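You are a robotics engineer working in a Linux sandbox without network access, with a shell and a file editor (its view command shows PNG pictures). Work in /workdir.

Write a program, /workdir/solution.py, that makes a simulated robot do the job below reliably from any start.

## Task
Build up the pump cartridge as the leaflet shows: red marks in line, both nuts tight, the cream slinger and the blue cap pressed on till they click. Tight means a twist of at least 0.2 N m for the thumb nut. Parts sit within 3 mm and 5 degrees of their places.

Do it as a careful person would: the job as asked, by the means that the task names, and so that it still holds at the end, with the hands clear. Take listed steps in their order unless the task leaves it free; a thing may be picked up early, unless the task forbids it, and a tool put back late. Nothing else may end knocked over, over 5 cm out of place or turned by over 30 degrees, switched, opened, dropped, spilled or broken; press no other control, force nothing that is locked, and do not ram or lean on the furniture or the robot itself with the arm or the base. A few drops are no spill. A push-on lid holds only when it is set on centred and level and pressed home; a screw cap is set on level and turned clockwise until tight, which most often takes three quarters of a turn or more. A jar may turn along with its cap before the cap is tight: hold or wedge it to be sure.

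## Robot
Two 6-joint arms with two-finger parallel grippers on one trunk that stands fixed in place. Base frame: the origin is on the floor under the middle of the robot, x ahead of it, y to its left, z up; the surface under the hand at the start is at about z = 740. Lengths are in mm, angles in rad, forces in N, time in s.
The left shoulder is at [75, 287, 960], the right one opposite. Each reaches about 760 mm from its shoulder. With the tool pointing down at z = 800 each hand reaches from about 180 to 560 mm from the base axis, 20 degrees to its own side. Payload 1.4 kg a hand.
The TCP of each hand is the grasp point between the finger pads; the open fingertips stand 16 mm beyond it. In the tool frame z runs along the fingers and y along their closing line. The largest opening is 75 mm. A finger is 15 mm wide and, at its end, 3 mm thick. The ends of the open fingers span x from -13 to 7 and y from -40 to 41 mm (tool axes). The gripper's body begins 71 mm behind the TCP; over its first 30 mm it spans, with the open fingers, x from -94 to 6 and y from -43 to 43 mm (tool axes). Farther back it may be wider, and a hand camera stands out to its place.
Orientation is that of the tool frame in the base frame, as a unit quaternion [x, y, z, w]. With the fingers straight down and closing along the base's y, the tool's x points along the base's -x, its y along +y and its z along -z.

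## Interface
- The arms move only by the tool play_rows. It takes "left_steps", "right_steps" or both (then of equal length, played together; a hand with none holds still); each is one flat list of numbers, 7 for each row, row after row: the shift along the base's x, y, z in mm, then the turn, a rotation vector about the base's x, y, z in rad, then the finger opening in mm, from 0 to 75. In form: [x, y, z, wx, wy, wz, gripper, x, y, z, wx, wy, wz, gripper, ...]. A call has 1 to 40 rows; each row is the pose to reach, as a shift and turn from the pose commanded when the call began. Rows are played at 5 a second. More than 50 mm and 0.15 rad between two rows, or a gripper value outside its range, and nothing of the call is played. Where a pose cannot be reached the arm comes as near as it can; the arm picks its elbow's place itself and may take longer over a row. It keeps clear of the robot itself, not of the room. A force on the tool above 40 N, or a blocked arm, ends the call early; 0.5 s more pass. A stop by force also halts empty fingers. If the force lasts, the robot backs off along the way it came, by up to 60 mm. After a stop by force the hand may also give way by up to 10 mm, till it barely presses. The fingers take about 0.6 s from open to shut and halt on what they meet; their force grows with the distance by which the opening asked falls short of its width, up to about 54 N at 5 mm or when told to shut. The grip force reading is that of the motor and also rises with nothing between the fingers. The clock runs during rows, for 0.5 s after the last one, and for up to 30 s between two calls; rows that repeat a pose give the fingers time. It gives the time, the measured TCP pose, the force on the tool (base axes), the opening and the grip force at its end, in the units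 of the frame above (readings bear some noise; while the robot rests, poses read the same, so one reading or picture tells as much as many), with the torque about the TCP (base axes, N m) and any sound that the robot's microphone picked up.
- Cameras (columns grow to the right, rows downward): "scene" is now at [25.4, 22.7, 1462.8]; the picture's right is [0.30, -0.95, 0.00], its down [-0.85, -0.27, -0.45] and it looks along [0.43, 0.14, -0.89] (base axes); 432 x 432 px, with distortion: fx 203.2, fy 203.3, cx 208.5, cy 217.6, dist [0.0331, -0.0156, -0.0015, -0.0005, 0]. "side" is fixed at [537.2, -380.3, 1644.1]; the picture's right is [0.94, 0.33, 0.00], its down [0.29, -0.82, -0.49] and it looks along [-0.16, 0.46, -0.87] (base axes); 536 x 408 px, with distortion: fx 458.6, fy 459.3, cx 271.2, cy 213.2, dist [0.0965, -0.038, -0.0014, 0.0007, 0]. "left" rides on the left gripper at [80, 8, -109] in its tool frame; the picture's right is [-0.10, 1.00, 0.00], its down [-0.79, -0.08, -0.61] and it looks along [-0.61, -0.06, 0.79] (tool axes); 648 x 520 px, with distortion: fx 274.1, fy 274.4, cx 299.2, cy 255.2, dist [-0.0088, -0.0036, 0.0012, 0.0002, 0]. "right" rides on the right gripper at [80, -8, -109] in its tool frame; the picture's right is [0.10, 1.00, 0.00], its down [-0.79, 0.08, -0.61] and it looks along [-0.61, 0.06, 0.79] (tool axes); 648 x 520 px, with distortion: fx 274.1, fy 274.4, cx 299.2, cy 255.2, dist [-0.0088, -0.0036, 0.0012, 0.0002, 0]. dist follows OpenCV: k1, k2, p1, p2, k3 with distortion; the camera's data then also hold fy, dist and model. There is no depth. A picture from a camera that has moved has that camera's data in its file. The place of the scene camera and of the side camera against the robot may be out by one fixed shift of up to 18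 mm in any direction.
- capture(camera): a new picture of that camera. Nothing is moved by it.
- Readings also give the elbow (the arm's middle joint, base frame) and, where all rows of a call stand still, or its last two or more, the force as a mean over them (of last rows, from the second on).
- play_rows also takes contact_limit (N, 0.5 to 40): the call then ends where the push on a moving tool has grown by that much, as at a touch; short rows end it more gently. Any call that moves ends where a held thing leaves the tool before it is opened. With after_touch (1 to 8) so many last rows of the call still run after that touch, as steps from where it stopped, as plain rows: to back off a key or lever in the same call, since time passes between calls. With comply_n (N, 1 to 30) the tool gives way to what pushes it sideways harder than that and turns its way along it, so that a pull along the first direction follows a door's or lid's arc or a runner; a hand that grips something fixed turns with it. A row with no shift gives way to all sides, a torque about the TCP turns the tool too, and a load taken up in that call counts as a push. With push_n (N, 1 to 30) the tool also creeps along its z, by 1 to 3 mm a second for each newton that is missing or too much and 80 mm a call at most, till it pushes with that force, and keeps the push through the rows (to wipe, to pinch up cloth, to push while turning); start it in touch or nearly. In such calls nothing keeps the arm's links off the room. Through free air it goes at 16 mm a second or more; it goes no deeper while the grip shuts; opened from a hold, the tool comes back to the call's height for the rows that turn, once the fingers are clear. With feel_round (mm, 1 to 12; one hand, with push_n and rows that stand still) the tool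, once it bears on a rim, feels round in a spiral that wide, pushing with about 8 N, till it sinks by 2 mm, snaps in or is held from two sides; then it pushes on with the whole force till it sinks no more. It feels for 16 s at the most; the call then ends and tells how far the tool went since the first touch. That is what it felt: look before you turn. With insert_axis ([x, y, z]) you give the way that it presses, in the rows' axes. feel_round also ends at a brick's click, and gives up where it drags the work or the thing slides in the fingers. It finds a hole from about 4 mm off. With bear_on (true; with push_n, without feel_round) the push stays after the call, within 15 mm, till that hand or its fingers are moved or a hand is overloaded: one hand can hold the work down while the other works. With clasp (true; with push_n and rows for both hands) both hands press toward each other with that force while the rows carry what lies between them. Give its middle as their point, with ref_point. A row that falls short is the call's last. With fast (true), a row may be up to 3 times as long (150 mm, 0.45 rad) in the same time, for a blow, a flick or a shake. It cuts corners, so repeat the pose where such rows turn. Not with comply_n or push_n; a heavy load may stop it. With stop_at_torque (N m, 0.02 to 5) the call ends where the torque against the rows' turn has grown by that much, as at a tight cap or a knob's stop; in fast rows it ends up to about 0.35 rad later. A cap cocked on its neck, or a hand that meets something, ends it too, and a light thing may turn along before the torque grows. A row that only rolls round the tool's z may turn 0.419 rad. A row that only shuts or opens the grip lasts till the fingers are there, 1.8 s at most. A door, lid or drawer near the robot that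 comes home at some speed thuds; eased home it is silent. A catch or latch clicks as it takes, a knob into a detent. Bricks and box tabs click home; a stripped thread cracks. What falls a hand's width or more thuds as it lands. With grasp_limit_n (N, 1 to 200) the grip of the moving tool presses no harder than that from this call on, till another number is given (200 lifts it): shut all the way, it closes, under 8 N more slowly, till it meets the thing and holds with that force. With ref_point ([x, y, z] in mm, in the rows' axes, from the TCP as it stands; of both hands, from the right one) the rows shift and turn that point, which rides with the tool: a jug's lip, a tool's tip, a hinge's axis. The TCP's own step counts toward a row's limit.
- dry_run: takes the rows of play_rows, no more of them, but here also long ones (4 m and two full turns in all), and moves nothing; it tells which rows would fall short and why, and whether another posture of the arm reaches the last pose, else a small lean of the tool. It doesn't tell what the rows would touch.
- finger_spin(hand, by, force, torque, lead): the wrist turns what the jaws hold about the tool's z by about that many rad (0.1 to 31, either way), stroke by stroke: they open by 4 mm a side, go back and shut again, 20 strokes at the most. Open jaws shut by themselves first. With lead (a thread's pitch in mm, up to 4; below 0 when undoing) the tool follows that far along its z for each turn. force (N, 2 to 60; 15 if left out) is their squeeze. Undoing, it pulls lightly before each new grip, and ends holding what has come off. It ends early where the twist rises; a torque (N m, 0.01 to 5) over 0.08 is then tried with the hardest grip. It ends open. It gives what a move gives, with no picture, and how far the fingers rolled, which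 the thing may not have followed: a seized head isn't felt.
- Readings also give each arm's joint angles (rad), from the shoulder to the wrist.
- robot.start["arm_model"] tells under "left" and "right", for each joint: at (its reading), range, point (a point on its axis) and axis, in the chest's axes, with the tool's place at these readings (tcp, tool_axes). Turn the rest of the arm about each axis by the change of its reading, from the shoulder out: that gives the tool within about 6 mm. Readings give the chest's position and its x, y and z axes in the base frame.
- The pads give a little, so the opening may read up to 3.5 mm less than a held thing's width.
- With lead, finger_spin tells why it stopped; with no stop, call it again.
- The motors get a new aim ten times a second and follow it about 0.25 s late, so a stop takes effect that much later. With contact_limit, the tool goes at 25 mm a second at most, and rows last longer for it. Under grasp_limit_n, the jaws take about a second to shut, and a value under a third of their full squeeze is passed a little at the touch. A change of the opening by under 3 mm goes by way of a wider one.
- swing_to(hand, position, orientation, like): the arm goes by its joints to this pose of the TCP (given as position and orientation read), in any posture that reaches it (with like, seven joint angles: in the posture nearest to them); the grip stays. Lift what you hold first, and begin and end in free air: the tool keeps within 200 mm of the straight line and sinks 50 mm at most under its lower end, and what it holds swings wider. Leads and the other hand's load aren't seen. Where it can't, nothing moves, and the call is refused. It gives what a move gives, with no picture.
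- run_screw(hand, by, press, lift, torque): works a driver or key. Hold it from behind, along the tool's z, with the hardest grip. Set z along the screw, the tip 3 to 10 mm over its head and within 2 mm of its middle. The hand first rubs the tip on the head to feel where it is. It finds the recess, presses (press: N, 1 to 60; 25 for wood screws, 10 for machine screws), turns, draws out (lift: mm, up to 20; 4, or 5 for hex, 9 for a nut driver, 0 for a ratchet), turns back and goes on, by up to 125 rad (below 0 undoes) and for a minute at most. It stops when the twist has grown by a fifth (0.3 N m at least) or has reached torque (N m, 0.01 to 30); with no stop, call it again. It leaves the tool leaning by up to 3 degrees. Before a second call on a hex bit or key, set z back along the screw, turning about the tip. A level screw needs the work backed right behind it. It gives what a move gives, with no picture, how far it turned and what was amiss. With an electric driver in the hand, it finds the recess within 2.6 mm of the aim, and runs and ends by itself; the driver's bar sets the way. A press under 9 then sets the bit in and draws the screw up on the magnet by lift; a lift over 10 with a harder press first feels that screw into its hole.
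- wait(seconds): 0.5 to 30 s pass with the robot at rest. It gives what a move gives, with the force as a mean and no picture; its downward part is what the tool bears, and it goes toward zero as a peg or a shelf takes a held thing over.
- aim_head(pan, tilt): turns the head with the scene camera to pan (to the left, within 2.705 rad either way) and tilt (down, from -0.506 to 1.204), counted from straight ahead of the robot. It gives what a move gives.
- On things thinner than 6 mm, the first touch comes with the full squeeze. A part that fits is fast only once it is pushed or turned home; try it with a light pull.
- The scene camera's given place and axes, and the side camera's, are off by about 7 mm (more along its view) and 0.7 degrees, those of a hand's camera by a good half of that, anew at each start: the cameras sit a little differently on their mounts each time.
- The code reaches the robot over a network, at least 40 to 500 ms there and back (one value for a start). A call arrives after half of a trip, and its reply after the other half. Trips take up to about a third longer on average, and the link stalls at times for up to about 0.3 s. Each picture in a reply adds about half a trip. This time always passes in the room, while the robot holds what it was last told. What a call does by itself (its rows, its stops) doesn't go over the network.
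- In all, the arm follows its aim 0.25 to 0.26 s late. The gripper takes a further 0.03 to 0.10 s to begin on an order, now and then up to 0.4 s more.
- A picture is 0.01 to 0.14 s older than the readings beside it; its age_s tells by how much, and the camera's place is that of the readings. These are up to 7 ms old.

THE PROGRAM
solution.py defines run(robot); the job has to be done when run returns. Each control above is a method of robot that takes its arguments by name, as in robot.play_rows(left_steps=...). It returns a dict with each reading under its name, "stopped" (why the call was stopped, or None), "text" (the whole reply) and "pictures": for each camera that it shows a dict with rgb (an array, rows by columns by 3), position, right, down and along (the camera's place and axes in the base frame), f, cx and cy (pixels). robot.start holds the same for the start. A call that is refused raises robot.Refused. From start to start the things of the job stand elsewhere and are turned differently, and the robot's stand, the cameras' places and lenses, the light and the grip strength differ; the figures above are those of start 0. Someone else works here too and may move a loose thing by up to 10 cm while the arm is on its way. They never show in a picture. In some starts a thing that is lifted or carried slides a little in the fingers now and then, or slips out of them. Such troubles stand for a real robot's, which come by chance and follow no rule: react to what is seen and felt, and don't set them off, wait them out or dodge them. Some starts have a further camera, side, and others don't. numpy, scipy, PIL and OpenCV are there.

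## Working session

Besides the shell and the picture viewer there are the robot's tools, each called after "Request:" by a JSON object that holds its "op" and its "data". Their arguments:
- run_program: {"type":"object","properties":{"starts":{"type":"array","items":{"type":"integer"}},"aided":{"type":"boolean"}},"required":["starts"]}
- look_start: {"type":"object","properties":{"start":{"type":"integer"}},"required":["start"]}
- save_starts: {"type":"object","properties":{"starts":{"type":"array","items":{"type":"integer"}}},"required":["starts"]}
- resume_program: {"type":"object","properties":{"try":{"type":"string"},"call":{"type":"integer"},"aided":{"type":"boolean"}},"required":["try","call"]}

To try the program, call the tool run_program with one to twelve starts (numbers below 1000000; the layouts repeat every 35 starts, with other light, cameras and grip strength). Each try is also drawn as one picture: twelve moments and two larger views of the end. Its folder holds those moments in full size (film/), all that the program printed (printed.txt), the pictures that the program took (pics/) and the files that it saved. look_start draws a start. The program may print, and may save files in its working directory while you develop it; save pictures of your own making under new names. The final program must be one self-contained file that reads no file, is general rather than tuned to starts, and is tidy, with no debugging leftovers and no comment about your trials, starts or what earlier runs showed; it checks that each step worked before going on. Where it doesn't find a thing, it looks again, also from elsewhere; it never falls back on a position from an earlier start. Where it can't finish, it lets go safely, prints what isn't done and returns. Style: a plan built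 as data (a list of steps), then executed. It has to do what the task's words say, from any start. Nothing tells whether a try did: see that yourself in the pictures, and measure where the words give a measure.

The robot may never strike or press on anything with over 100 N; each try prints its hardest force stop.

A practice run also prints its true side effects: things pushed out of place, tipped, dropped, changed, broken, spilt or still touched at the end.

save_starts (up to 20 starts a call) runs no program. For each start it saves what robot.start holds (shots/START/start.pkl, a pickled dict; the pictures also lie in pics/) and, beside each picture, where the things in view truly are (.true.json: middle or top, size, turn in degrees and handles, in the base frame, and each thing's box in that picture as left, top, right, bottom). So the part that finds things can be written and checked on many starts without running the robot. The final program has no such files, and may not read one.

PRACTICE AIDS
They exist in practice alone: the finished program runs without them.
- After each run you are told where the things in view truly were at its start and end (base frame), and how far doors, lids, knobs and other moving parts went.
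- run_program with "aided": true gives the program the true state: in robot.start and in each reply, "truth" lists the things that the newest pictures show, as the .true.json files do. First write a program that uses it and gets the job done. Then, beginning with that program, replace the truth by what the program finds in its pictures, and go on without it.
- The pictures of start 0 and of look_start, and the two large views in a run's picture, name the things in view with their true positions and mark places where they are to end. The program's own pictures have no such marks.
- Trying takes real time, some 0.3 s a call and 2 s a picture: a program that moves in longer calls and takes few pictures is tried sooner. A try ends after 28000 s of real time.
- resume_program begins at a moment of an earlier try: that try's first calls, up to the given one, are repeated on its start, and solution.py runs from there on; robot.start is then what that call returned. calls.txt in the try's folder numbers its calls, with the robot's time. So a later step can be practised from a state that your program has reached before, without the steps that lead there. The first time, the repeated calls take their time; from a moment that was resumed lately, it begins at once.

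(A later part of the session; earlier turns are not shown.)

```bash
cd /workdir; cat src/f_find.py src/g_clear.py
```

```text
# ---------------------------------------------------------------- finding things

CELL = 2.5
GRID = np.stack(np.meshgrid(np.arange(140, 960, CELL), np.arange(-640, 880, CELL), [TABLE], indexing="ij"), -1)[:, :, 0]


def widened(mask, by):
    return cv2.dilate(mask.astype(np.uint8), cv2.getStructuringElement(cv2.MORPH_ELLIPSE, (2 * by + 1,) * 2))


@lru_cache(24)
def tint(picture):
    """Each pixel's colour against that of the wood, which takes out the light and the camera's cast."""
    light = np.log(cv2.GaussianBlur(picture.rgb.astype(np.float32), (0, 0), 0.7) + 8)
    hue = light[..., :2] - light[..., 1:]
    warm = hue[::4, ::4][(hue[::4, ::4].sum(2) > 0.36) & (light[::4, ::4, 1] > 4)]
    hue -= np.median(warm, 0) if len(warm) > 500 else (0.21, 0.35)
    wood = (norm(hue, axis=2) < 0.09).astype(np.float32) + 1e-4
    ground = cv2.blur(light[..., 1] * wood, (61, 61)) / cv2.blur(wood, (61, 61))
    return np.clip(np.dstack([hue, light[..., 1] - ground]) * 64, -127, 127).round().astype(np.int8)


def likeness(tints, colour):
    return np.exp(-0.5 * (((tints / np.float32(64) - np.float32(colour[0])) / np.float32(colour[1])) ** 2).sum(-1))


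def from_above(pictures, height, value, bodies=(), unseen=0.0):
    """The mean of value(tints) over the pictures for each cell of the grid, at this height over the table."""
    total, weights = 0.02 * unseen, 0.02
    for picture in pictures:
        coarse = GRID[::4, ::4] + (1.5 * CELL, 1.5 * CELL, height)
        spread = np.dstack([picture.pixels(coarse), (300 / norm(coarse - picture.T[:3, 3], axis=2)) ** 3])
        spread = cv2.resize(spread.astype(np.float32), GRID.shape[1::-1])
        clear = np.float32(1) - (widened(picture.cover(picture.grippers), 8) | widened(picture.cover(bodies), 3))
        seen = cv2.remap(np.dstack([value(tint(picture)) * clear, clear]), spread[..., :2], None, cv2.INTER_LINEAR)
        total, weights = total + seen[..., 0] * spread[..., 2], weights + seen[..., 1] * spread[..., 2]
    return total / weights


def bench_outline(pictures):
    """The cells of the grid that lie on the wooden bench."""
    wood = from_above(pictures, 0, lambda tints: likeness(tints, WOOD)) > 0.55
    _, labels, stats, _ = cv2.connectedComponentsWithStats(1 - widened(~wood, 4))
    largest = labels == 1 + stats[1:, cv2.CC_STAT_AREA].argmax()
    hull = cv2.convexHull(cv2.findNonZero(largest.astype(np.uint8)))
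    return widened(cv2.fillConvexPoly(np.zeros(wood.shape, np.uint8), hull, 1), 4)


def pale_wood(tints):
    """Above zero on the trays' wood, below zero on the bench's."""
    return np.clip(tints @ np.float32([-0.4, 0.15, 0.05]), -1, 1) * likeness(tints, WOOD)


def spots(kind, pictures, bodies, area):
    """Patches of the kind's colour and size within an area, the clearest first, as poses of their middles."""
    length, width = (26, 26) if kind in ROTORS else np.maximum(kind.size[:2], 11)
    band = 15 if length > 50 else 8
    half = int((np.hypot(length, width) / 2 + band) / CELL) + 2
    cells = np.dstack(np.mgrid[-half:half + 1, -half:half + 1]) * CELL
    yaws = np.arange(-np.pi / 2, np.pi / 2, 12 / length) if length > 50 else [0]
    best, where = np.zeros(GRID.shape[:2]), np.zeros(GRID.shape[:2] + (2,))
    for height in (13,) if length > 120 else (9, 22, 35):
        value = pale_wood if kind.colour is WOOD else lambda tints: likeness(tints, kind.colour)
        seen = from_above(pictures, height, value, bodies)
        for yaw in yaws:
            outside = (np.abs(cells @ turn(Z, yaw)[:2, :2]) - (length / 2, width / 2)).max(2)
            inner, outer = (outside < 0) & (outside > -30), (outside > 0) & (outside < band)
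            score = cv2.filter2D(seen, -1, np.float32(inner / inner.sum() - outer / outer.sum())) * area
            where[score > best] = height, yaw
            best = np.maximum(best, score)
    while best.max() > 0.03:
        cell = np.unravel_index(best.argmax(), best.shape)
        yield flat(*GRID[cell][:2], TABLE + where[cell][0], where[cell][1])
        best[norm(GRID - GRID[cell], axis=2) < min(width + 5, 55)] = 0


def attitudes(kind, upright):
    """The ways a thing may stand, or else lean on an edge or lie fallen over."""
    if kind in (LEAFLET, PARTS_TRAY, PLATE_TRAY, STAND):
        return turn(Z, angles(1 if kind is LEAFLET else 2))
    if kind in PLATES:
        tilts, spins = [(16, 8)], np.add.outer(angles(2), (-0.25, 0, 0.25)).ravel()
    else:
        tilts = [(30, 10), (60, 12), (90, 20)] + [(120, 16), (150, 8), (180, 1)] * (not kind.reversible)
        spins = [0] if kind.alike == ROUND else angles(16)[:8:1 if upright else 2]
    return [turn(Z, way) @ turn(Y, tilt * DEG) @ turn(Z, spin - way * (tilt < 45))
            for tilt, count in ([(0, 1)] if upright else tilts) for way in angles(count) for spin in spins]


def best_views(pictures, centre, radius, bodies, count):
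    """Near views of a place from directions that differ."""
    ring = centre + np.c_[circle(min(radius, 60)), np.zeros(len(circle(min(radius, 60))))][::4]
    worth = {}
    for picture in pictures:
        free = picture.shows(picture.pixels(ring), 8)
        for shape, T in picture.grippers:
            free &= ~shape.hides(apply(inv(T), ring), apply(inv(T), picture.T[:3, 3]), 2)
        if free.mean() > 0.5:
            worth[picture] = free.mean() ** 2 / picture.distance(centre)
    views = []
    while worth and len(views) < count:
        views.append(View(max(worth, key=worth.get), centre, radius, bodies))
        way = unit(centre - views[-1].eye)
        worth = {p: w * min(0.4 + norm(unit(centre - p.T[:3, 3]) - way), 1) for p, w in worth.items()
                 if p is not views[-1].picture}
    return views


def gap_below(shape, T, bodies):
    """How far a shape floats above the table and the other bodies (below zero: sinks into them)."""
    points = apply(T, shape.cloud)
    return min(points[:, 2].min() - TABLE, *[other.distance(apply(inv(B), points), 20).min() for other, B in bodies], 20)


def floor_under(points, bodies):
    """The height of the table, or of the highest level body, under each point."""
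    floor = np.full(len(points), TABLE)
    for shape, T in bodies:
        local = apply(inv(T), points)
        for solid in shape.solids * int(tilt_of(T) < 0.1):
            local[:, 2] = solid.centre[2]
            floor = np.maximum(floor, np.where(solid.distance(local) < 0, T[2, 3] + solid.z1, 0))
    return floor


def near(bodies, centre, radius):
    return [(shape, T) for shape, T in bodies if norm(apply(T, shape.centre) - centre) < radius + shape.radius]


def redness(kind, T, pictures):
    """How much red the pictures show where a plate at T has its mark, in square pixels; below zero for none."""
    mark = apply(T, [[x, -30, z] for x in (-2, 0, 2) for z in np.array([0.3, 0.5, 0.7]) * kind.size[2]])
    total = 0.0
    for picture in pictures:
        eye, pixels = picture.T[:3, 3], picture.pixels(mark)
        hidden = any(shape.hides(apply(inv(G), mark), apply(inv(G), eye), 3).any() for shape, G in picture.grippers)
        if picture.shows(pixels).all() and not hidden:
            red = sample(cv2.dilate(np.float32(tint(picture)[..., 0]), np.ones((3, 3))), pixels[None])
            area = max(unit(mark[4] - eye) @ T[:3, 1] - 0.15, 0) * 8 * kind.size[2]
            total += (np.clip(red / 20, 0, 1).mean() - 0.4) * area * (picture.focal[0] / picture.distance(mark[4])) ** 2
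    return total


def mark_evidence(kind, T, pictures):
    """Above zero where a plate's red mark is on the side where T has it, below zero where it is on the other."""
    return redness(kind, T, pictures) - redness(kind, T @ turn(Z, np.pi), pictures)


@dataclass
class Finding:
    merit: float = -1.0
    kind: Kind = None
    T: np.ndarray = None


def recognise(guesses, prior, pictures, bodies, loose=True):
    """Which of the guesses (pairs of kind and pose) the pictures bear out best."""
    centre = np.mean([apply(T, kind.shape.centre) for kind, T in guesses], 0)
    radius, off = max(kind.shape.radius for kind, _ in guesses), 1.6 * np.sqrt(prior[0, 0])
    known = [body for body in bodies if body[0] not in (PLATE_TRAY.shape, PARTS_TRAY.shape)]
    views = best_views(pictures, centre, 1.1 * radius + off + 4, known if loose else bodies, 4)
    if not views:
        return Finding()
    reach = [off * view.picture.focal[0] / view.picture.distance(centre) for view in views]
    coloured = [likeness(tint(view.picture)[view.window], guesses[0][0].colour)
                * (1 - widened(view.picture.cover(known * loose + view.picture.grippers, view.corner, view.size), 2))
                for view in views]

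    def explained(shape, T):
        inside = sum((widened(view.picture.cover([(shape, T)], view.corner, view.size), 1) * colour).sum()
                     for view, colour in zip(views, coloured))
        return (inside + 1) / (sum(colour.sum() for colour in coloured) + 3)

    def rough(kind, T):
        shifts, agreed, seen = zip(*[view.slide(kind.shape, T, far) for view, far in zip(views[:2], reach)])
        moved = nudged(kind.shape, T, prior, views[:2], shifts)
        return sum(agreed) / (sum(seen) + 10) + 0.3 * explained(kind.shape, moved), T, moved

    findings = []
    for kind in dict.fromkeys(kind for kind, _ in guesses):
        for _, T, moved in sorted((rough(*guess) for guess in guesses if guess[0] is kind), key=lambda r: -r[0])[:6]:
            fit = align(kind.shape, T, prior, views, 3 + radius / 25, max(1.3 * np.mean(reach) / off, 1.5), moved)
            merit = fit.matched / (fit.seen + 10)
            if loose and radius < 80:
                merit += 0.3 * (explained(kind.shape, fit.T) - 1)
                merit -= 0.03 * max(abs(gap_below(kind.shape, fit.T, near(bodies, centre, radius))) - 3, 0)
            details = fit.holes / (fit.seen + 10) * radius / 25
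            if kind in MARKED:
                details += 0.04 * np.tanh(mark_evidence(kind, fit.T, pictures) / 20)
            findings.append((merit + details, Finding(merit, kind, fit.T)))
    return max(findings, key=lambda entry: entry[0])[1]


def identify(kinds, spot, pictures, bodies, off=6.0):
    """Which of some kinds of one colour lies at about this spot, and how."""
    def resting(kind, attitude):
        T = spot @ attitude @ pose(-kind.shape.centre)
        corners = apply(T, kind.shape.corners)
        floor = floor_under(corners, supports)
        levels = np.unique(np.r_[floor, floor_under(apply(spot, np.c_[circle(12), np.zeros(20)]), supports)].round())
        return [raised(T, (np.minimum(floor, level) - corners[:, 2]).max()) for level in levels]

    def best(upright, lean):
        guesses = [(kind, T) for kind in kinds for attitude in attitudes(kind, upright) for T in resting(kind, attitude)]
        prior = scatter((off, off, 1 if upright else off), (lean, lean, 12), pose(kinds[0].shape.centre))
        return recognise(guesses, prior, pictures, bodies)

    small = kinds[0].size[0] < 120
    supports = near(bodies, spot[:3, 3], 60) * int(small)
    standing = best(True, 0.7)
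    standing.merit += 0.06
    if standing.merit > (0.7 if kinds[0] in PLATES else 0.58) or not small:
        return standing
    return max(standing, best(False, 12), key=lambda finding: finding.merit)


# ---------------------------------------------------------------- keeping clear

RANDOM = np.random.default_rng(0)
CUTS = np.array(FINGER)[::-1].T

# Balls as x, y, z, radius, and the share of the opening by which they move along y.
HAND_CORNERS = np.array([(*corner, -1 if corner[2] == TIP else 1, side / 2) for side in (1, -1)
                         for solid in finger(side, 0) for corner in solid.high]
                        + [(*corner, 3, 0) for corner in GRIPPER_BODY[0].corners]
                        + [(80, 0, -109, 27, 0), (-44, 0, -130, 45, 0)])
HAND_BALLS = np.array([(x, side * y, z, radius, side * share) for side in (1, -1) for x, y, z, radius, share in (
    (-2, 1.5, 8, 11, 0.5), (-9, 4, -11, 21, 0.5), (-22, 9, -37, 31, 0.5), (-60, 12, -58, 32, 0.5),
    (-18, 16, -80, 38, 0), (-68, 16, -80, 38, 0))] + [(80, 0, -109, 32, 0), (38, 0, -118, 28, 0), (-44, 0, -128, 44, 0)])
COLUMNS = np.array([(60, y, z, 62) for y in (300, -300) for z in (880, 950)] + [(0, 0, z, 55) for z in range(900, 1500, 80)])


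def spread(balls, opening):
    """The middles of the balls for an opening, or for each of many."""
    return balls[:, :3] + np.multiply.outer(np.multiply.outer(opening, balls[:, 4]), Y)


def box_distance(*outside):
    outside = np.stack(np.broadcast_arrays(*outside))
    return np.sqrt((np.maximum(outside, 0) ** 2).sum(0)) + np.minimum(outside.max(0), 0)


def hand_distance(points, shut, wide):
    """How far points in the tool's frame are from a hand whose fingers move between two openings."""
    x, y, z = points[..., 0], np.abs(points[..., 1]), points[..., 2]
    back, inside, outside = (np.interp(z, CUTS[0], CUTS[k]) for k in (1, 3, 4))
    fingers = box_distance(np.maximum(0.76 * (back - x), x - 7),
                           np.maximum(shut / 2 + inside - y, y - wide / 2 - outside), np.maximum(z - TIP, -70 - z))
    return np.minimum(fingers, np.maximum.reduce([np.abs(x + 43) - 54, y - 46, np.abs(z + 127) - 66]))


def hand_gap(tools, shut, wide, bodies, most=5.0, floor=TABLE):
    """The least gap, counted up to `most`, between the hand at each of the poses and the table or the bodies."""
    shut, wide = (np.broadcast_to(opening, len(tools)) for opening in (shut, wide))
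    corners = apply(tools, spread(HAND_CORNERS, wide))
    gap = (corners[..., 2] - floor - HAND_CORNERS[:, 3]).min(1, initial=most)
    for shape, T in bodies:
        balls = apply(inv(T) @ tools, spread(HAND_BALLS, wide))
        rough = shape.hull.distance(balls.reshape(-1, 3)).reshape(balls.shape[:2]) - HAND_BALLS[:, 3]
        close = np.flatnonzero((rough.min(1) < most + 8) & (gap > 0))
        for some in np.split(close, range(100, len(close), 100)) if len(close) else ():
            faces = shape.distance(apply(inv(T), corners[some]), 50) - HAND_CORNERS[:, 3]
            edges = hand_distance(apply(inv(tools[some]) @ T, shape.cloud), shut[some, None], wide[some, None])
            gap[some] = np.minimum.reduce([gap[some], faces.min(1), edges.min(1)])
    return gap


def link_balls(arm, q):
    """Balls round the upper arm (three), the forearm (three) and the wrist (two), for each posture."""
    p = np.moveaxis(arm.chain.frames(q)[1], -2, 0)
    middles = [p[k] + share * (p[k + 1] - p[k]) for k, share in
               ((1, 0.35), (1, 0.68), (1, 1), (2, 0.25), (2, 0.5), (2, 0.75), (3, 0), (3, 1))]
    return np.stack(middles, -2), np.array([45, 45, 65, 70, 62, 55, 58, 58])


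def hand_balls(arm, q, opening):
    balls = HAND_BALLS
    if arm.held:
        size, centre = arm.held.kind.size, arm.held.shape.centre
        counts = np.ceil(size / 27).astype(int)
        middles = centre + ((np.array(list(np.ndindex(*counts))) + 0.5) / counts - 0.5) * size
        balls = np.r_[balls, [(*middle, norm(size / counts) / 2, 0) for middle in apply(arm.held.local, middles)]]
    return apply(arm.forward(q), spread(balls, opening)), balls[:, 3]


def ball_gap(one, other):
    """The least gap between two sets of balls, for each posture."""
    gaps = norm(one[0][..., :, None, :] - other[0][..., None, :, :], axis=-1) - one[1][:, None] - other[1]
    return gaps.min((-1, -2))


def body_gap(balls, bodies):
    """The least gap between balls and the table or the hulls of bodies, for each posture."""
    points = balls[0].reshape(-1, 3)
    distance = np.min([points[:, 2] - TABLE] + [shape.hull.distance(apply(inv(T), points)) for shape, T in bodies], 0)
    return (distance.reshape(balls[0].shape[:-1]) - balls[1]).min(-1)


def arm_gap(arm, q, opening):
    """How far the arm's links keep from the room, and its hand from the robot's trunk and its own arm."""
    links, sizes = link_balls(arm, q)
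    tools = arm.chain.forward(q)
    hand = apply(tools, spread(HAND_CORNERS, opening)), HAND_CORNERS[:, 3]
    return np.minimum.reduce([
        body_gap((links[..., 1:, :], sizes[1:]), arm.world.obstacles()),
        body_gap((hand[0] + 50 * Z, hand[1] + 5), [(BASE_PLATE, flat(0, 0, 50))]),
        ball_gap(hand, (COLUMNS[:, :3], COLUMNS[:, 3] + 8)),
        ball_gap((links[..., 3:, :], sizes[3:]), (COLUMNS[:, :3], COLUMNS[:, 3])),
        ball_gap(hand, (links[..., :5, :], sizes[:5])),
        ball_gap((links, sizes), (COLUMNS[4:, :3], COLUMNS[4:, 3]))])


def mutual_gap(arm, q, other, p, hands=True):
    """How far one arm at q keeps from the other at p; the hands may be left to a finer test."""
    links, far_links = link_balls(arm, q), link_balls(other, p)
    hand, far_hand = hand_balls(arm, q, arm.opening), hand_balls(other, p, other.opening)
    gaps = [ball_gap(links, far_links) - 35, ball_gap(links, far_hand) - 20, ball_gap(hand, far_links) - 20]
    return np.minimum.reduce(gaps + [ball_gap(hand, far_hand)] * hands)


def free_gap(arm, q, opening):
    """How much air there is round the whole arm and what it holds."""
    other = arm.world.other(arm)
    return np.minimum.reduce([arm_gap(arm, q, opening) + 12, mutual_gap(arm, q, other, other.q),
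                              body_gap(hand_balls(arm, q, opening), arm.world.obstacles())])


def rest_posture(arm):
    return arm.chain.inverse(flat(300, arm.chain.side * 285, 960) @ DOWN)


def route(arm, start, goal, opening):
    """Postures that lead from one posture to another through free air, or None."""
    def ways_out(q):
        T = arm.forward(q)
        inward = unit((arm.chain.points[0] - T[:3, 3]) * (1, 1, 0))
        outs = arm.inverse(np.array([raised(T, 50), shifted(T, 110 * Z + 30 * inward), T @ pose(-70 * Z),
                                     shifted(T, 110 * Z + 50 * X), shifted(T, 50 * Z + 110 * inward)]))
        return [q, *outs[arm.chain.room(outs) > 0]]

    @lru_cache(None)
    def is_free(a, b):
        q = np.linspace(nodes[a], nodes[b], 3 + int(14 * norm(nodes[a] - nodes[b])))
        wanted = np.minimum.reduce([least - 3 + 30 * norm(q - end, axis=1) for end, least in ends] + [np.full(len(q), 22)])
        return bool(np.all(free_gap(arm, q, opening) > wanted))

    ends = [(q, free_gap(arm, q, opening)) for q in (start, goal)]
    first, last, rest = ways_out(start), ways_out(goal), rest_posture(arm)
    halfway = (start + goal) / 2
    shares = RANDOM.uniform(0, 1, (14, 6)) ** (2, 0.4, 0.4, 1, 1, 2)
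    nodes = np.vstack([first, last, rest, halfway + shares * (rest - (0, 0.1, 0.2, 0.2, 0, 0) - halfway)])
    end = len(first)
    paths = [list(dict.fromkeys([0, a, *middle, b, end])) for a in range(end) for b in range(end, end + len(last))
             for middle in [(), *[(k,) for k in range(end + len(last), len(nodes))]]]
    lengths = cdist(nodes, nodes)
    for path in sorted(paths, key=lambda path: sum(0.2 + lengths[step] for step in pairwise(path))):
        if all(is_free(*step) for step in pairwise(path)):
            return nodes[path]
    return None


def viewpoints(arm, points, elevation, taken=(), shun=(), floor=TABLE):
    """Postures from which the arm's camera has a near and open view of some points, the best first.

    The view should rise at about `elevation` degrees and differ from the eyes taken so far. The hand stays above
    `floor`, and the arm keeps clear of the other one in each of the postures to shun.
    """
    world, count, target, mount = arm.world, 4000, np.mean(points, 0), arm.chain.mount
    other = world.other(arm)
    yaw, pitch, roll = RANDOM.uniform((-150, -55, -45), (150, 100, 45), (count, 3)).T * DEG
    distance = 120 + 260 * RANDOM.uniform(0, 1, count) ** 2 + 1.5 * norm(points - target, axis=1).max()
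    rays = unit(RANDOM.uniform((-0.75, -0.8, 1), (0.75, 0.1, 1), (count, 3))) @ mount[:3, :3].T
    turns = turn(Z, yaw) @ turn(Y, -pitch) @ turn(X, roll) @ DOWN
    tools = pose(target) @ turns @ pose(-mount[:3, 3] - distance[:, None] * rays)
    q, back = arm.inverse(tools), -(turns[:, :3, :3] @ rays[..., None])[..., 0]
    cost = distance / 70 + 2 * np.abs(np.arcsin(back[:, 2]) - elevation * DEG) + 0.3 * norm(q - arm.q, axis=1)
    for eye in taken:
        cost += 3 * np.maximum(back @ unit(eye - target) - 0.3, 0)
    seen = apply(inv(tools @ mount), points)
    framed = np.all(np.abs(seen[..., :2]) < (1, 0.86) * seen[..., 2:], axis=(1, 2))
    some = np.flatnonzero((arm.chain.room(q) > 0.08) & framed & (tools[:, 2, 3] > floor + TIP))
    some = some[np.argsort(cost[some])][:500]
    covered = gripper(round(arm.opening)).hides(apply(inv(tools[some]), points).reshape(-1, 3), mount[:3, 3], 4)
    some = some[~covered.reshape(len(some), len(points)).any(1)]
    some = some[free_gap(arm, q[some], arm.opening) > 18]
    for posture in shun:
        some = some[mutual_gap(arm, q[some], other, posture) > 18]
    some = some[:30]
    screens = [other.body] + [body for body in near(world.bodies(other.held), target, 80) if body[0].radius > 50]
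    for k in some:
        eye = target + distance[k] * back[k]
        hidden = [shape.hides(apply(inv(T), points), apply(inv(T), eye), -1) for shape, T in screens]
        cost[k] += 4 * np.any(hidden, axis=0).mean()
    return q[some[np.argsort(cost[some])]]
```

```bash
cd /workdir; cat src/h_hands.py src/i_grips.py src/j_survey.py
```

```text
# ---------------------------------------------------------------- moving the arms

STIFFNESS = np.array([80.0, 80, 80, 12, 10, 10])  # N m for each rad that a joint is held off its aim
FRICTION = np.array([4, 9, -13, 9, 5, 6]) * 1e-3  # how far an aim may lead its joint before that moves
SHAKE = np.outer(np.r_[np.linspace(2.6, 0.9, 10) * (-1) ** np.arange(10), 0, 0], FRICTION)


class Trouble(Exception):
    """Something did not go as planned."""


class Stopped(Trouble):
    """A move ended early."""


class Hand(Arm):
    """An arm that can be moved. `goal` is the posture it was last sent to."""

    def __init__(self, world, name):
        super().__init__(world, name)
        self.goal, self.command, self.asked, self.width = self.q, pose(), WIDEST, 0.0
        self.bias, self.push = np.zeros(6), np.zeros(6)

    def read(self, reply):
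        """Take in a reply. The tool's pose is given more finely than the joints, so it sharpens them."""
        q = np.delete(reply[self.name + "_joint angles"], 2)
        T = self.chain.forward(q)
        R = Rotation.from_quat(reply[self.name + "_orientation"]).as_matrix()
        weights = np.repeat([1 / 0.08, 1 / 0.0008], 3)
        rest = np.r_[reply[self.name + "_position"] - T[:3, 3], rotvec(R @ T[:3, :3].T)] * weights
        J = self.chain.jacobian(q) * weights[:, None]
        self.moved(q + np.linalg.solve(J.T @ J + np.eye(6) / 0.0005 ** 2, J.T @ rest), reply[self.name + "_opening"])
        self.force, self.torque = (np.array(reply[self.name + key]) for key in ("_force", "_wrist_torque"))

    def stay(self):
        """Take the pose that the arm has come to as the commanded one."""
        self.goal, self.command = self.q, self.chain.forward(self.q)
        self.bias, self.push = np.zeros(6), np.zeros(6)

    def aim(self, q):
        """The pose that the soft joints must be told so that they come to q, bear their load and push as wanted."""
        load = self.chain.weight(q, self.held) - self.chain.weight(q)
        push = (self.push * np.repeat([1e-3, 1], 3)) @ self.chain.jacobian(q)
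        T = self.chain.forward(np.clip(q + (push - load) / STIFFNESS, *(Chain.RANGE + (0.01, -0.01)).T))
        return pose(T[..., :3, 3] + self.bias[:3], rot(self.bias[3:]) @ T[..., :3, :3])

    def play(self, postures, opening=None, **options):
        """Go through the postures, one row each (more where a step is long). Gives the text of the replies."""
        postures = np.array(postures)
        if np.isnan(postures).any():
            raise Trouble(f"the {self.name} arm does not reach that far")
        self.asked = self.asked if opening is None else float(np.clip(opening, 0, WIDEST))
        poses = []
        for A, B in pairwise([self.command, *self.aim(postures)]):
            d = untwist(inv(A) @ B) / (3 if options.get("fast") else 1)
            count = 1 + int(max(norm(d[:3]) / 48, norm(d[3:]) / 0.146))
            poses += list(between(A, B, np.arange(1, count + 1) / count))
        text = ""
        for first in range(0, len(poses), 40):
            some, C = poses[first:first + 40], self.command
            rows = [(*(T[:3, 3] - C[:3, 3]), *rotvec(T[:3, :3] @ C[:3, :3].T), self.asked) for T in some]
            reply = self.world.robot.play_rows(**{self.name + "_steps": np.ravel(rows).tolist()}, **options)
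            for arm in self.world.arms:
                arm.read(reply)
            self.command, text = some[-1], text + reply["text"]
            if reply["stopped"] or "out of reach" in reply["text"]:
                self.stay()
                raise Stopped(reply["stopped"] or f"the {self.name} arm fell short")
        self.goal = postures[-1]
        return text

    def paced(self, waypoints, pace):
        """Rows along a path of postures, at most `pace` mm apart, easing in and out."""
        dense = np.vstack([np.linspace(a, b, 16) for a, b in pairwise(waypoints)])
        T = self.chain.forward(dense)
        steps = np.maximum(norm(np.diff(T[:, :3, 3], axis=0), axis=1) / pace,
                           norm(rotvec((inv(T[:-1]) @ T[1:])[:, :3, :3]), axis=1) / 0.14)
        way = np.r_[0, np.cumsum(steps + 1e-9)]
        k = np.arange(int(way[-1]) + 3)
        ease = np.cumsum(np.minimum.reduce([(k + 1) / 2, (len(k) - k) / 3, np.ones(len(k))]))
        return np.transpose([np.interp(ease / ease[-1] * way[-1], way, joint) for joint in dense.T])

    def straight(self, *poses, pace=25.0):
        """Rows that take the tool along straight lines through the poses."""
        corners = [self.forward(self.goal), *poses]
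        q = self.inverse(np.concatenate([between(A, B, np.linspace(0, 1, 7)) for A, B in pairwise(corners)]))
        if self.chain.room(q).min() < -0.02:
            raise Trouble(f"the {self.name} arm cannot go straight there")
        return self.paced(q, pace)

    def line(self, *poses, pace=25.0, opening=None):
        return self.play(self.straight(*poses, pace=pace), opening)

    def shake(self, rows, opening=None):
        """Play rows, then shake the joints free of their friction."""
        return self.play([*rows, *(rows[-1] + SHAKE)], opening)

    def settle(self, rows, opening=None):
        """Play and shake in free air, and note how far from their aim the joints come to rest."""
        self.shake(rows, opening)
        J = self.chain.jacobian(self.q)
        off, usual = J @ (self.goal - self.q), np.repeat([1.2, 0.006], 3)
        self.bias = self.bias + np.clip(off - 0.75 * np.clip(off, -usual, usual), -4 * usual, 4 * usual)

    def way_to(self, q, opening=None):
        """Rows through free air to a posture. The other arm makes way if it has to."""
        other = self.world.other(self)
        opening = max(self.opening, opening or 0)
        path = route(self, self.goal, q, opening) if mutual_gap(self, q, other, other.q, not other.held) > 0 else None
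        if path is None and not other.held and norm(other.goal - rest_posture(other)) > 0.1:
            other.withdraw()
            path = route(self, self.goal, q, opening)
        if path is None:
            raise Trouble(f"the {self.name} arm has no free way")
        return self.paced(path, 36 if self.held else 46)

    def travel(self, q, opening=None):
        self.play([*self.way_to(q, opening), q], opening)

    def withdraw(self):
        """Go to the posture of rest."""
        path = route(self, self.goal, rest_posture(self), self.opening)
        if path is None:
            raise Trouble(f"the {self.name} arm is hemmed in")
        self.play(self.paced(path, 46))

    def make_room(self, point):
        """Withdraw if the empty hand is near a place where the other one is to work."""
        if not self.held and norm(self.T[:3, 3] - point) < 230 and norm(self.goal - rest_posture(self)) > 0.1:
            self.withdraw()

    def grip(self, opening):
        """Move the fingers alone, and give them time."""
        self.play([self.goal] * 4, opening)

    def look(self):
        picture = Picture(self.world.robot.capture(camera=self.name)["pictures"][self.name])
        picture.arm, picture.postures = self, [(arm.q, arm.opening) for arm in self.world.arms]
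        self.world.place(picture, self)
        return picture

    def look_at(self, points, elevation, **wishes):
        """Go where the camera sees the points, and take a picture; None where there is no such place."""
        for q in viewpoints(self, points, elevation, **wishes)[:4]:
            path = route(self, self.goal, q, self.opening)
            if path is not None:
                self.play([*self.paced(path, 46), q, q])
                return self.look()
        return None


# ---------------------------------------------------------------- choosing grips

STANDOFF = 45.0
LEAST_GAP = 1.0


@dataclass
class Grips:
    """Ways to hold a thing: the tool's poses in the thing's frame, with the width, the opening and the cost of each."""

    G: np.ndarray
    width: np.ndarray
    opening: np.ndarray
    cost: np.ndarray

    def __getitem__(self, k):
        return Grips(self.G[k], self.width[k], self.opening[k], self.cost[k])

    def best(self, count=1):
        order = np.argsort(self.cost)[:count]
        return self[order[np.isfinite(self.cost[order])]]

    def turned(self, kind):
        """The same grips on each side of the thing that is alike."""
        count = len(kind.symmetries)
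        return Grips((kind.symmetries[:, None] @ self.G).reshape(-1, 4, 4),
                     *(np.tile(values, count) for values in (self.width, self.opening, self.cost)))

    def __len__(self):
        return len(self.cost)


@lru_cache(None)
def grips_of(kind):
    found = []
    for across, width, middle, cost in kind.pinches:
        along = X if across[2] else -Z
        square = pose(middle, np.c_[np.cross(across, along), across, along])
        G = (square @ turn(Z, angles(2))[:, None] @ turn(Y, angles(48)) @ pose(-PAD)).reshape(-1, 4, 4)
        fits = hand_distance(apply(inv(G), kind.shape.cloud), width, width + 6).min(1) > -0.5
        found += [(grip, width, width, cost) for grip in G[fits]]
    return Grips(*(np.array(column, float) for column in zip(*found))).turned(kind)


def posture_cost(arm, poses, opening):
    """How awkward it is for the arm to go through each set of poses (endless where it can't)."""
    cost = np.zeros(len(opening))
    for T in poses:
        some = np.flatnonzero(np.isfinite(cost))
        q = arm.inverse(T[some])
        room = arm.chain.room(q)
        able = room > 0.03
        cost[some[~able]] = np.inf
        some, gap = some[able], arm_gap(arm, q[able], opening[some[able]])
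        awkward = 3 * np.maximum(0.25 - room[able], 0) + np.where(gap > 0, np.maximum(10 - gap, 0) / 20, np.inf)
        cost[some] = np.maximum(cost[some], awkward)
    return cost


def gap_cost(gap, least=LEAST_GAP):
    return np.where(gap > least, 0.1 * np.maximum(4.5 - gap, 0) ** 2, np.inf)


def picking(arm, thing, T):
    """The grips of a thing that lies at T, at what they cost this arm."""
    grips, bodies = grips_of(thing.kind), arm.world.obstacles(thing)
    tools = T @ grips.G
    back, opening = tools @ pose(-STANDOFF * Z), np.minimum(grips.width + 16, WIDEST)
    lean = np.pi - tilt_of(tools)
    cost = grips.cost + np.where(lean < 1.3, 0.3 * lean, np.inf)
    some = np.flatnonzero(np.isfinite(cost))
    cost[some] += posture_cost(arm, [tools[some], back[some], raised(tools[some], 30)], opening[some])
    some = np.flatnonzero(np.isfinite(cost))
    some = some[hand_gap(back[some], opening[some], opening[some], bodies) > 4]
    gap = np.zeros(len(cost))
    gap[some] = hand_gap(tools[some], grips.width[some], opening[some], bodies)
    tight = some[gap[some] < LEAST_GAP]
    opening[tight], cost[tight] = grips.width[tight] + 7, cost[tight] + 0.6
    gap[tight] = hand_gap(tools[tight], grips.width[tight], opening[tight], bodies)
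    return Grips(grips.G, grips.width, opening, cost + gap_cost(gap))


def placing(arm, grips, thing, seat, lowest, highest, lean_cost=1.0):
    """The grips at what they cost this arm for lowering a thing from one height over its seat to another."""
    tools, opening = seat @ grips.G, np.minimum(grips.width + 5, WIDEST)
    lean = np.pi - tilt_of(tools)
    cost = grips.cost + np.where(lean < 1.6, lean_cost * lean * (1 + lean), np.inf)
    some = np.flatnonzero(np.isfinite(cost))
    cost[some] += posture_cost(arm, [raised(tools[some], h) for h in (lowest, highest)], opening[some])
    gap, bodies = np.where(np.isfinite(cost), 5.0, 0), arm.world.obstacles(thing)
    for height in lowest + np.array([0, 7, 15, 28, 45]):
        some = np.flatnonzero(gap > 0)
        gap[some] = np.minimum(gap[some], hand_gap(raised(tools[some], height), grips.width[some], opening[some], bodies))
    return Grips(grips.G, grips.width, opening, cost + gap_cost(gap, 0))


def on_any_side(grips, kind):
    """The cost of each grip when the thing may be put down with any of its like sides forward."""
    count = len(kind.symmetries)
    return np.tile(grips.cost.reshape(count, -1).min(0), count)


@dataclass
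class Meeting:
    """Where one hand passes a thing to the other: the giver's posture and the taker's grip."""

    cost: float
    q: np.ndarray = None
    grip: Grips = None


def meeting(giver, held, wanted):
    """The best way to pass a thing from the giver's grip into one of the wanted grips of the other hand."""
    taker, count = giver.world.other(giver), 2500
    tools, opening = inv(held.G) @ wanted.G, np.minimum(wanted.width + 12, WIDEST)
    bulk = HAND_BALLS[HAND_BALLS[:, 2] < -30]
    own = spread(bulk, held.width + 12), bulk[:, 3]
    some = np.flatnonzero(np.isfinite(wanted.cost))
    some = some[ball_gap((apply(tools[some], spread(bulk, opening[some])), bulk[:, 3]), own) > 5]
    some = some[np.argsort(wanted.cost[some] + tools[some, 2, 2])][:400]
    fingers = [(gripper(round(width)), pose()) for width in (held.width, min(held.width + 8, WIDEST))]
    gap = np.minimum.reduce([hand_gap(pose(ahead * Z) @ tools[some] @ pose(-back * Z), wanted.width[some], opening[some],
                                      fingers, floor=-np.inf) for ahead, back in ((0, 0), (10, 0), (0, 10))])
    cost = wanted.cost[some] + 2 * gap_cost(gap - 0.5)
    keep = np.argsort(cost)[:min(60, np.isfinite(cost).sum())]
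    if len(keep) == 0:
        return Meeting(np.inf)
    pick = RANDOM.choice(keep, count)
    some, cost = some[pick], cost[pick]
    side = giver.chain.side
    yaw, pitch, spin = RANDOM.uniform((-110, -10, -180), (10, 100, 180), (count, 3)).T * DEG
    place = RANDOM.uniform((330, -110, 830), (480, 110, 990), (count, 3))
    T = pose(place) @ turn(Z, side * yaw) @ turn(Y, -pitch) @ DOWN @ turn(Z, spin)
    pairs = [(T, T @ tools[some]), (T @ pose(-STANDOFF * Z), T @ tools[some] @ pose(-STANDOFF * Z))]
    cost = cost + (place[:, 2] - 830) / 150
    for one, other in pairs:
        able = np.flatnonzero(np.isfinite(cost))
        q, p = giver.inverse(one[able]), taker.inverse(other[able])
        room = np.minimum(giver.chain.room(q), taker.chain.room(p))
        cost[able] += np.where(room > 0.06, 2 * np.maximum(0.3 - room, 0), np.inf)
        able, q, p = able[room > 0.06], q[room > 0.06], p[room > 0.06]
        gaps = [mutual_gap(giver, q, taker, p, False)]
        for arm, posture in ((giver, q), (taker, p)):
            gaps += [arm_gap(arm, posture, 40), body_gap(hand_balls(arm, posture, 40), arm.world.obstacles()) - 25]
        cost[able[np.minimum.reduce(gaps) < 5]] = np.inf
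    k = cost.argmin()
    grip = Grips(wanted.G[some[k]], wanted.width[some[k]], opening[some[k]], cost[k])
    return Meeting(cost[k], giver.inverse(T[k]), grip)


def stroke(arm, nut):
    """The longest clockwise turn that the arm can give a nut in one grip: its worth, that grip and the angle."""
    grips = placing(arm, grips_of(NUT), nut, nut.T, 0, 30, 3)
    cost = np.where(grips.width > 20, grips.cost, np.inf).reshape(ROUND, -1)
    q = arm.inverse(nut.T @ grips.G).reshape(ROUND, -1, 6)
    worst, best = cost, (-np.inf, None, 0)
    step_cost = np.where(norm(q - np.roll(q, 1, 0), axis=2) < 0.7, np.roll(cost, 1, 0), np.inf)
    for count in range(1, 13):
        worst = np.maximum(worst, np.roll(step_cost, count - 1, 0))
        best = max(best, (3 * np.log(count) - worst.min(), grips[worst.argmin()], angles(ROUND)[count]),
                   key=lambda option: option[0])
    return best


# ---------------------------------------------------------------- taking stock of the bench

# Where the cameras go for a view of the whole bench: x, y, z, and the tool's yaw and pitch in degrees.
OUTLOOKS = {"left": [(260, 200, 1000, -60, 5), (230, 60, 1020, -25, -5), (330, 20, 1010, -15, 15),
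                     (400, 150, 1010, -10, 15), (420, 330, 1010, 0, 15), (390, 480, 1010, 10, 15),
                     (335, 590, 1010, 32, 14), (230, 500, 1030, 10, -5), (220, 290, 1030, 0, -10)],
            "right": [(220, -290, 1030, 0, -10), (420, -290, 1010, 0, 15), (400, -150, 1010, 10, 15),
                      (330, -20, 1010, 15, 15), (230, -60, 1020, 25, -5), (260, -200, 1000, 60, 5)]}
LOOSE_PARTS = [PLATES, ROTORS, [NUT, NUT, BUSH], [SLINGER], [CAP], [VALVE], [SHORT_VANE] * 2,
               [LONG_VANE] * 2, [WASHER] * 2, [PIN] * 2]
FIXTURES = [STAND, LEAFLET, PARTS_TRAY, PLATE_TRAY]


def sweep(world):
    """Pictures of the whole bench from both hands."""
    pictures = []
    for arm in world.arms:
        world.other(arm).withdraw()
        for x, y, z, yaw, pitch in OUTLOOKS[arm.name] * (arm.held is None):
            T = flat(x, y, z, yaw * DEG) @ turn(Y, -pitch * DEG) @ DOWN @ pose(-arm.chain.mount[:3, 3])
            arm.travel(arm.chain.inverse(T), 2)
            pictures.append(arm.look())
    world.right.withdraw()
    return pictures


def calibrate(world, pictures, doubt):
    """Learn the arms' errors afresh from the fingertips and the fixtures that the pictures show."""
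    now = [(arm.q, arm.opening) for arm in world.arms]
    world.P[:] = 0
    world.P[:len(doubt), :len(doubt)] = doubt
    for thing in world.things:
        thing.reset(flat(*thing.T[:2, 3], TABLE, yaw_of(thing.T)), scatter((10, 10, 0.1), (0.02, 0.02, 2)))
    if world.things:
        pictures = sorted(pictures, key=lambda picture: picture.distance(world.things[0].centre))
    for k, picture in enumerate(pictures):
        for arm, posture in zip(world.arms, picture.postures):
            arm.moved(*posture)
        arm = picture.arm
        arm.slacken(0)
        if sum(earlier.arm is arm for earlier in pictures[:k]) < 3:
            world.sight(picture, arm, arm, Fingertips(arm.opening))
        for thing in world.things:
            world.sight(picture, arm, thing, thing.shape, 0.45 if thing.kind is STAND else 0.3)
    for arm, posture in zip(world.arms, now):
        arm.moved(*posture)


def find_fixture(world, kind, pictures, area):
    """The pictures don't agree yet, so the stand is sought in single ones."""
    best = Finding()
    known = [thing.body for thing in world.things if thing.kind.colour is not WOOD]
    for spot in islice(spots(kind, pictures, known, area), 4):
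        singles = [[view.picture] for view in best_views(pictures, spot[:3, 3], 100, [], 3)]
        for some in singles if kind is STAND else [pictures]:
            best = max(best, identify([kind], spot, some, world.bodies(), 15), key=lambda finding: finding.merit)
            if best.merit > (0.62 if kind is STAND else 0.4):
                return best
    return best


def ring(centre, diameter):
    return centre + turn(Z, angles(8))[:, :3, 0] * diameter / 2


def by_nearness(world, point):
    """The arms that hold nothing, the one nearer to the point first."""
    return sorted((arm for arm in world.arms if not arm.held), key=lambda arm: norm(arm.chain.points[0] - point))


def sight_fixtures(world, picture, point):
    for thing in world.things:
        if thing.kind in (STAND, PARTS_TRAY, PLATE_TRAY) and norm(thing.centre - point) < thing.shape.radius + 70:
            world.sight(picture, picture.arm, thing, thing.shape)


def close_looks(world, point, diameter, elevations=(75, 40, 40)):
    """Pictures of a place from near by and from several sides."""
    pictures = []
    for arm in by_nearness(world, point):
        world.other(arm).make_room(point)
        for elevation in elevations[len(pictures):]:
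            picture = arm.look_at(ring(point, diameter + 15), elevation, floor=TABLE + 75,
                                  taken=[taken.T[:3, 3] for taken in pictures])
            if picture:
                sight_fixtures(world, picture, point)
                pictures.append(picture)
        if len(pictures) == len(elevations):
            break
    return pictures


def is_plain(finding, pictures):
    """Whether a finding leaves no doubt of what the thing is and which way round it lies."""
    if finding.merit < 0.45 or tilt_of(finding.T) > 0.1:
        return False
    return finding.kind not in MARKED or mark_evidence(finding.kind, finding.T, pictures) > 15


def find_loose(world, kinds, pictures):
    """Add those of some kinds of one colour that the world model lacks and the pictures show."""
    missing = list(kinds)
    for thing in world.things:
        if thing.kind in missing:
            missing.remove(thing.kind)
    known = [thing.body for thing in world.things if thing.kind.colour is not WOOD]
    doubtful = []

    def accept(finding):
        gap = gap_below(finding.kind.shape, finding.T, world.bodies())
        if finding.kind in missing and gap > -4:
            missing.remove(finding.kind)
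            world.add(finding.kind, raised(finding.T, -min(gap, 3)), scatter(3, 3)).merit = finding.merit

    for spot in islice(spots(kinds[0], pictures, known, world.bench), len(missing) + 3 if missing else 0):
        point, sought = spot[:3, 3], list(dict.fromkeys(missing))
        if any(thing.shape.hull.distance(apply(inv(thing.T), [point])) < 3 for thing in world.things if thing.kind in kinds):
            continue
        finding = identify(sought, spot, pictures, world.bodies())
        if not is_plain(finding, pictures):
            close = close_looks(world, point, kinds[0].size[0])
            for spot in islice(spots(kinds[0], close, known, norm(GRID - point, axis=2) < 55), 1 if close else 0):
                closer = identify(sought, spot, close, world.bodies(), 8)
                finding = closer if closer.merit > min(finding.merit, 0.6) - 0.2 else finding
        if finding.merit > 0.35:
            accept(finding)
        elif finding.merit > 0.18:
            doubtful.append(finding)
        if not missing:
            return
    for finding in sorted(doubtful, key=lambda finding: -finding.merit):
        accept(finding)


def find_fixtures(world, pictures):
    doubt = world.P.copy()
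    calibrate(world, pictures, doubt)
    for kind in FIXTURES:
        area = bench_outline(pictures)
        for thing in world.things:
            area &= norm(GRID - thing.centre, axis=2) > 150
        finding = find_fixture(world, kind, pictures, area)
        if finding.merit < 0.25:
            raise Trouble(f"the {kind.name} is not to be seen")
        world.add(kind, finding.T, scatter(2, 2)).merit = finding.merit
        if kind in (STAND, FIXTURES[-1]):
            calibrate(world, pictures, doubt)
    stand = world.things[0]
    either_way = [(STAND, T) for T in stand.T @ turn(Z, angles(2))]
    if recognise(either_way, scatter(1, 0.5), pictures, []).T[:3, 0] @ stand.T[:3, 0] < 0:
        stand.reframe(turn(Z, np.pi))
    world.bench = bench_outline(pictures)
    outline = GRID[world.bench > 0][:, :2].astype(np.float32)
    square = turn(Z, wrap(cv2.minAreaRect(outline)[2] * DEG, np.pi / 2))
    world.wall = square @ pose((0, (outline @ square[:2, 1]).min() + 5, 0))


def find_parts(world, pictures):
    tray, = world.all(PARTS_TRAY)
    for kind, nests in NESTS.items():
        for T in tray.T @ nests:
            if len(world.all(kind)) < 2 and all(norm(thing.T[:3, 3] - T[:3, 3]) > 15 for thing in world.all(kind)):
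                finding = recognise([(kind, T)], scatter((1.5, 1.5, 0.5), 1), pictures, world.bodies(), False)
                if finding.merit > 0.3:
                    world.add(kind, finding.T, scatter(2, 2)).merit = finding.merit
    for kinds in LOOSE_PARTS:
        find_loose(world, kinds, pictures)
```

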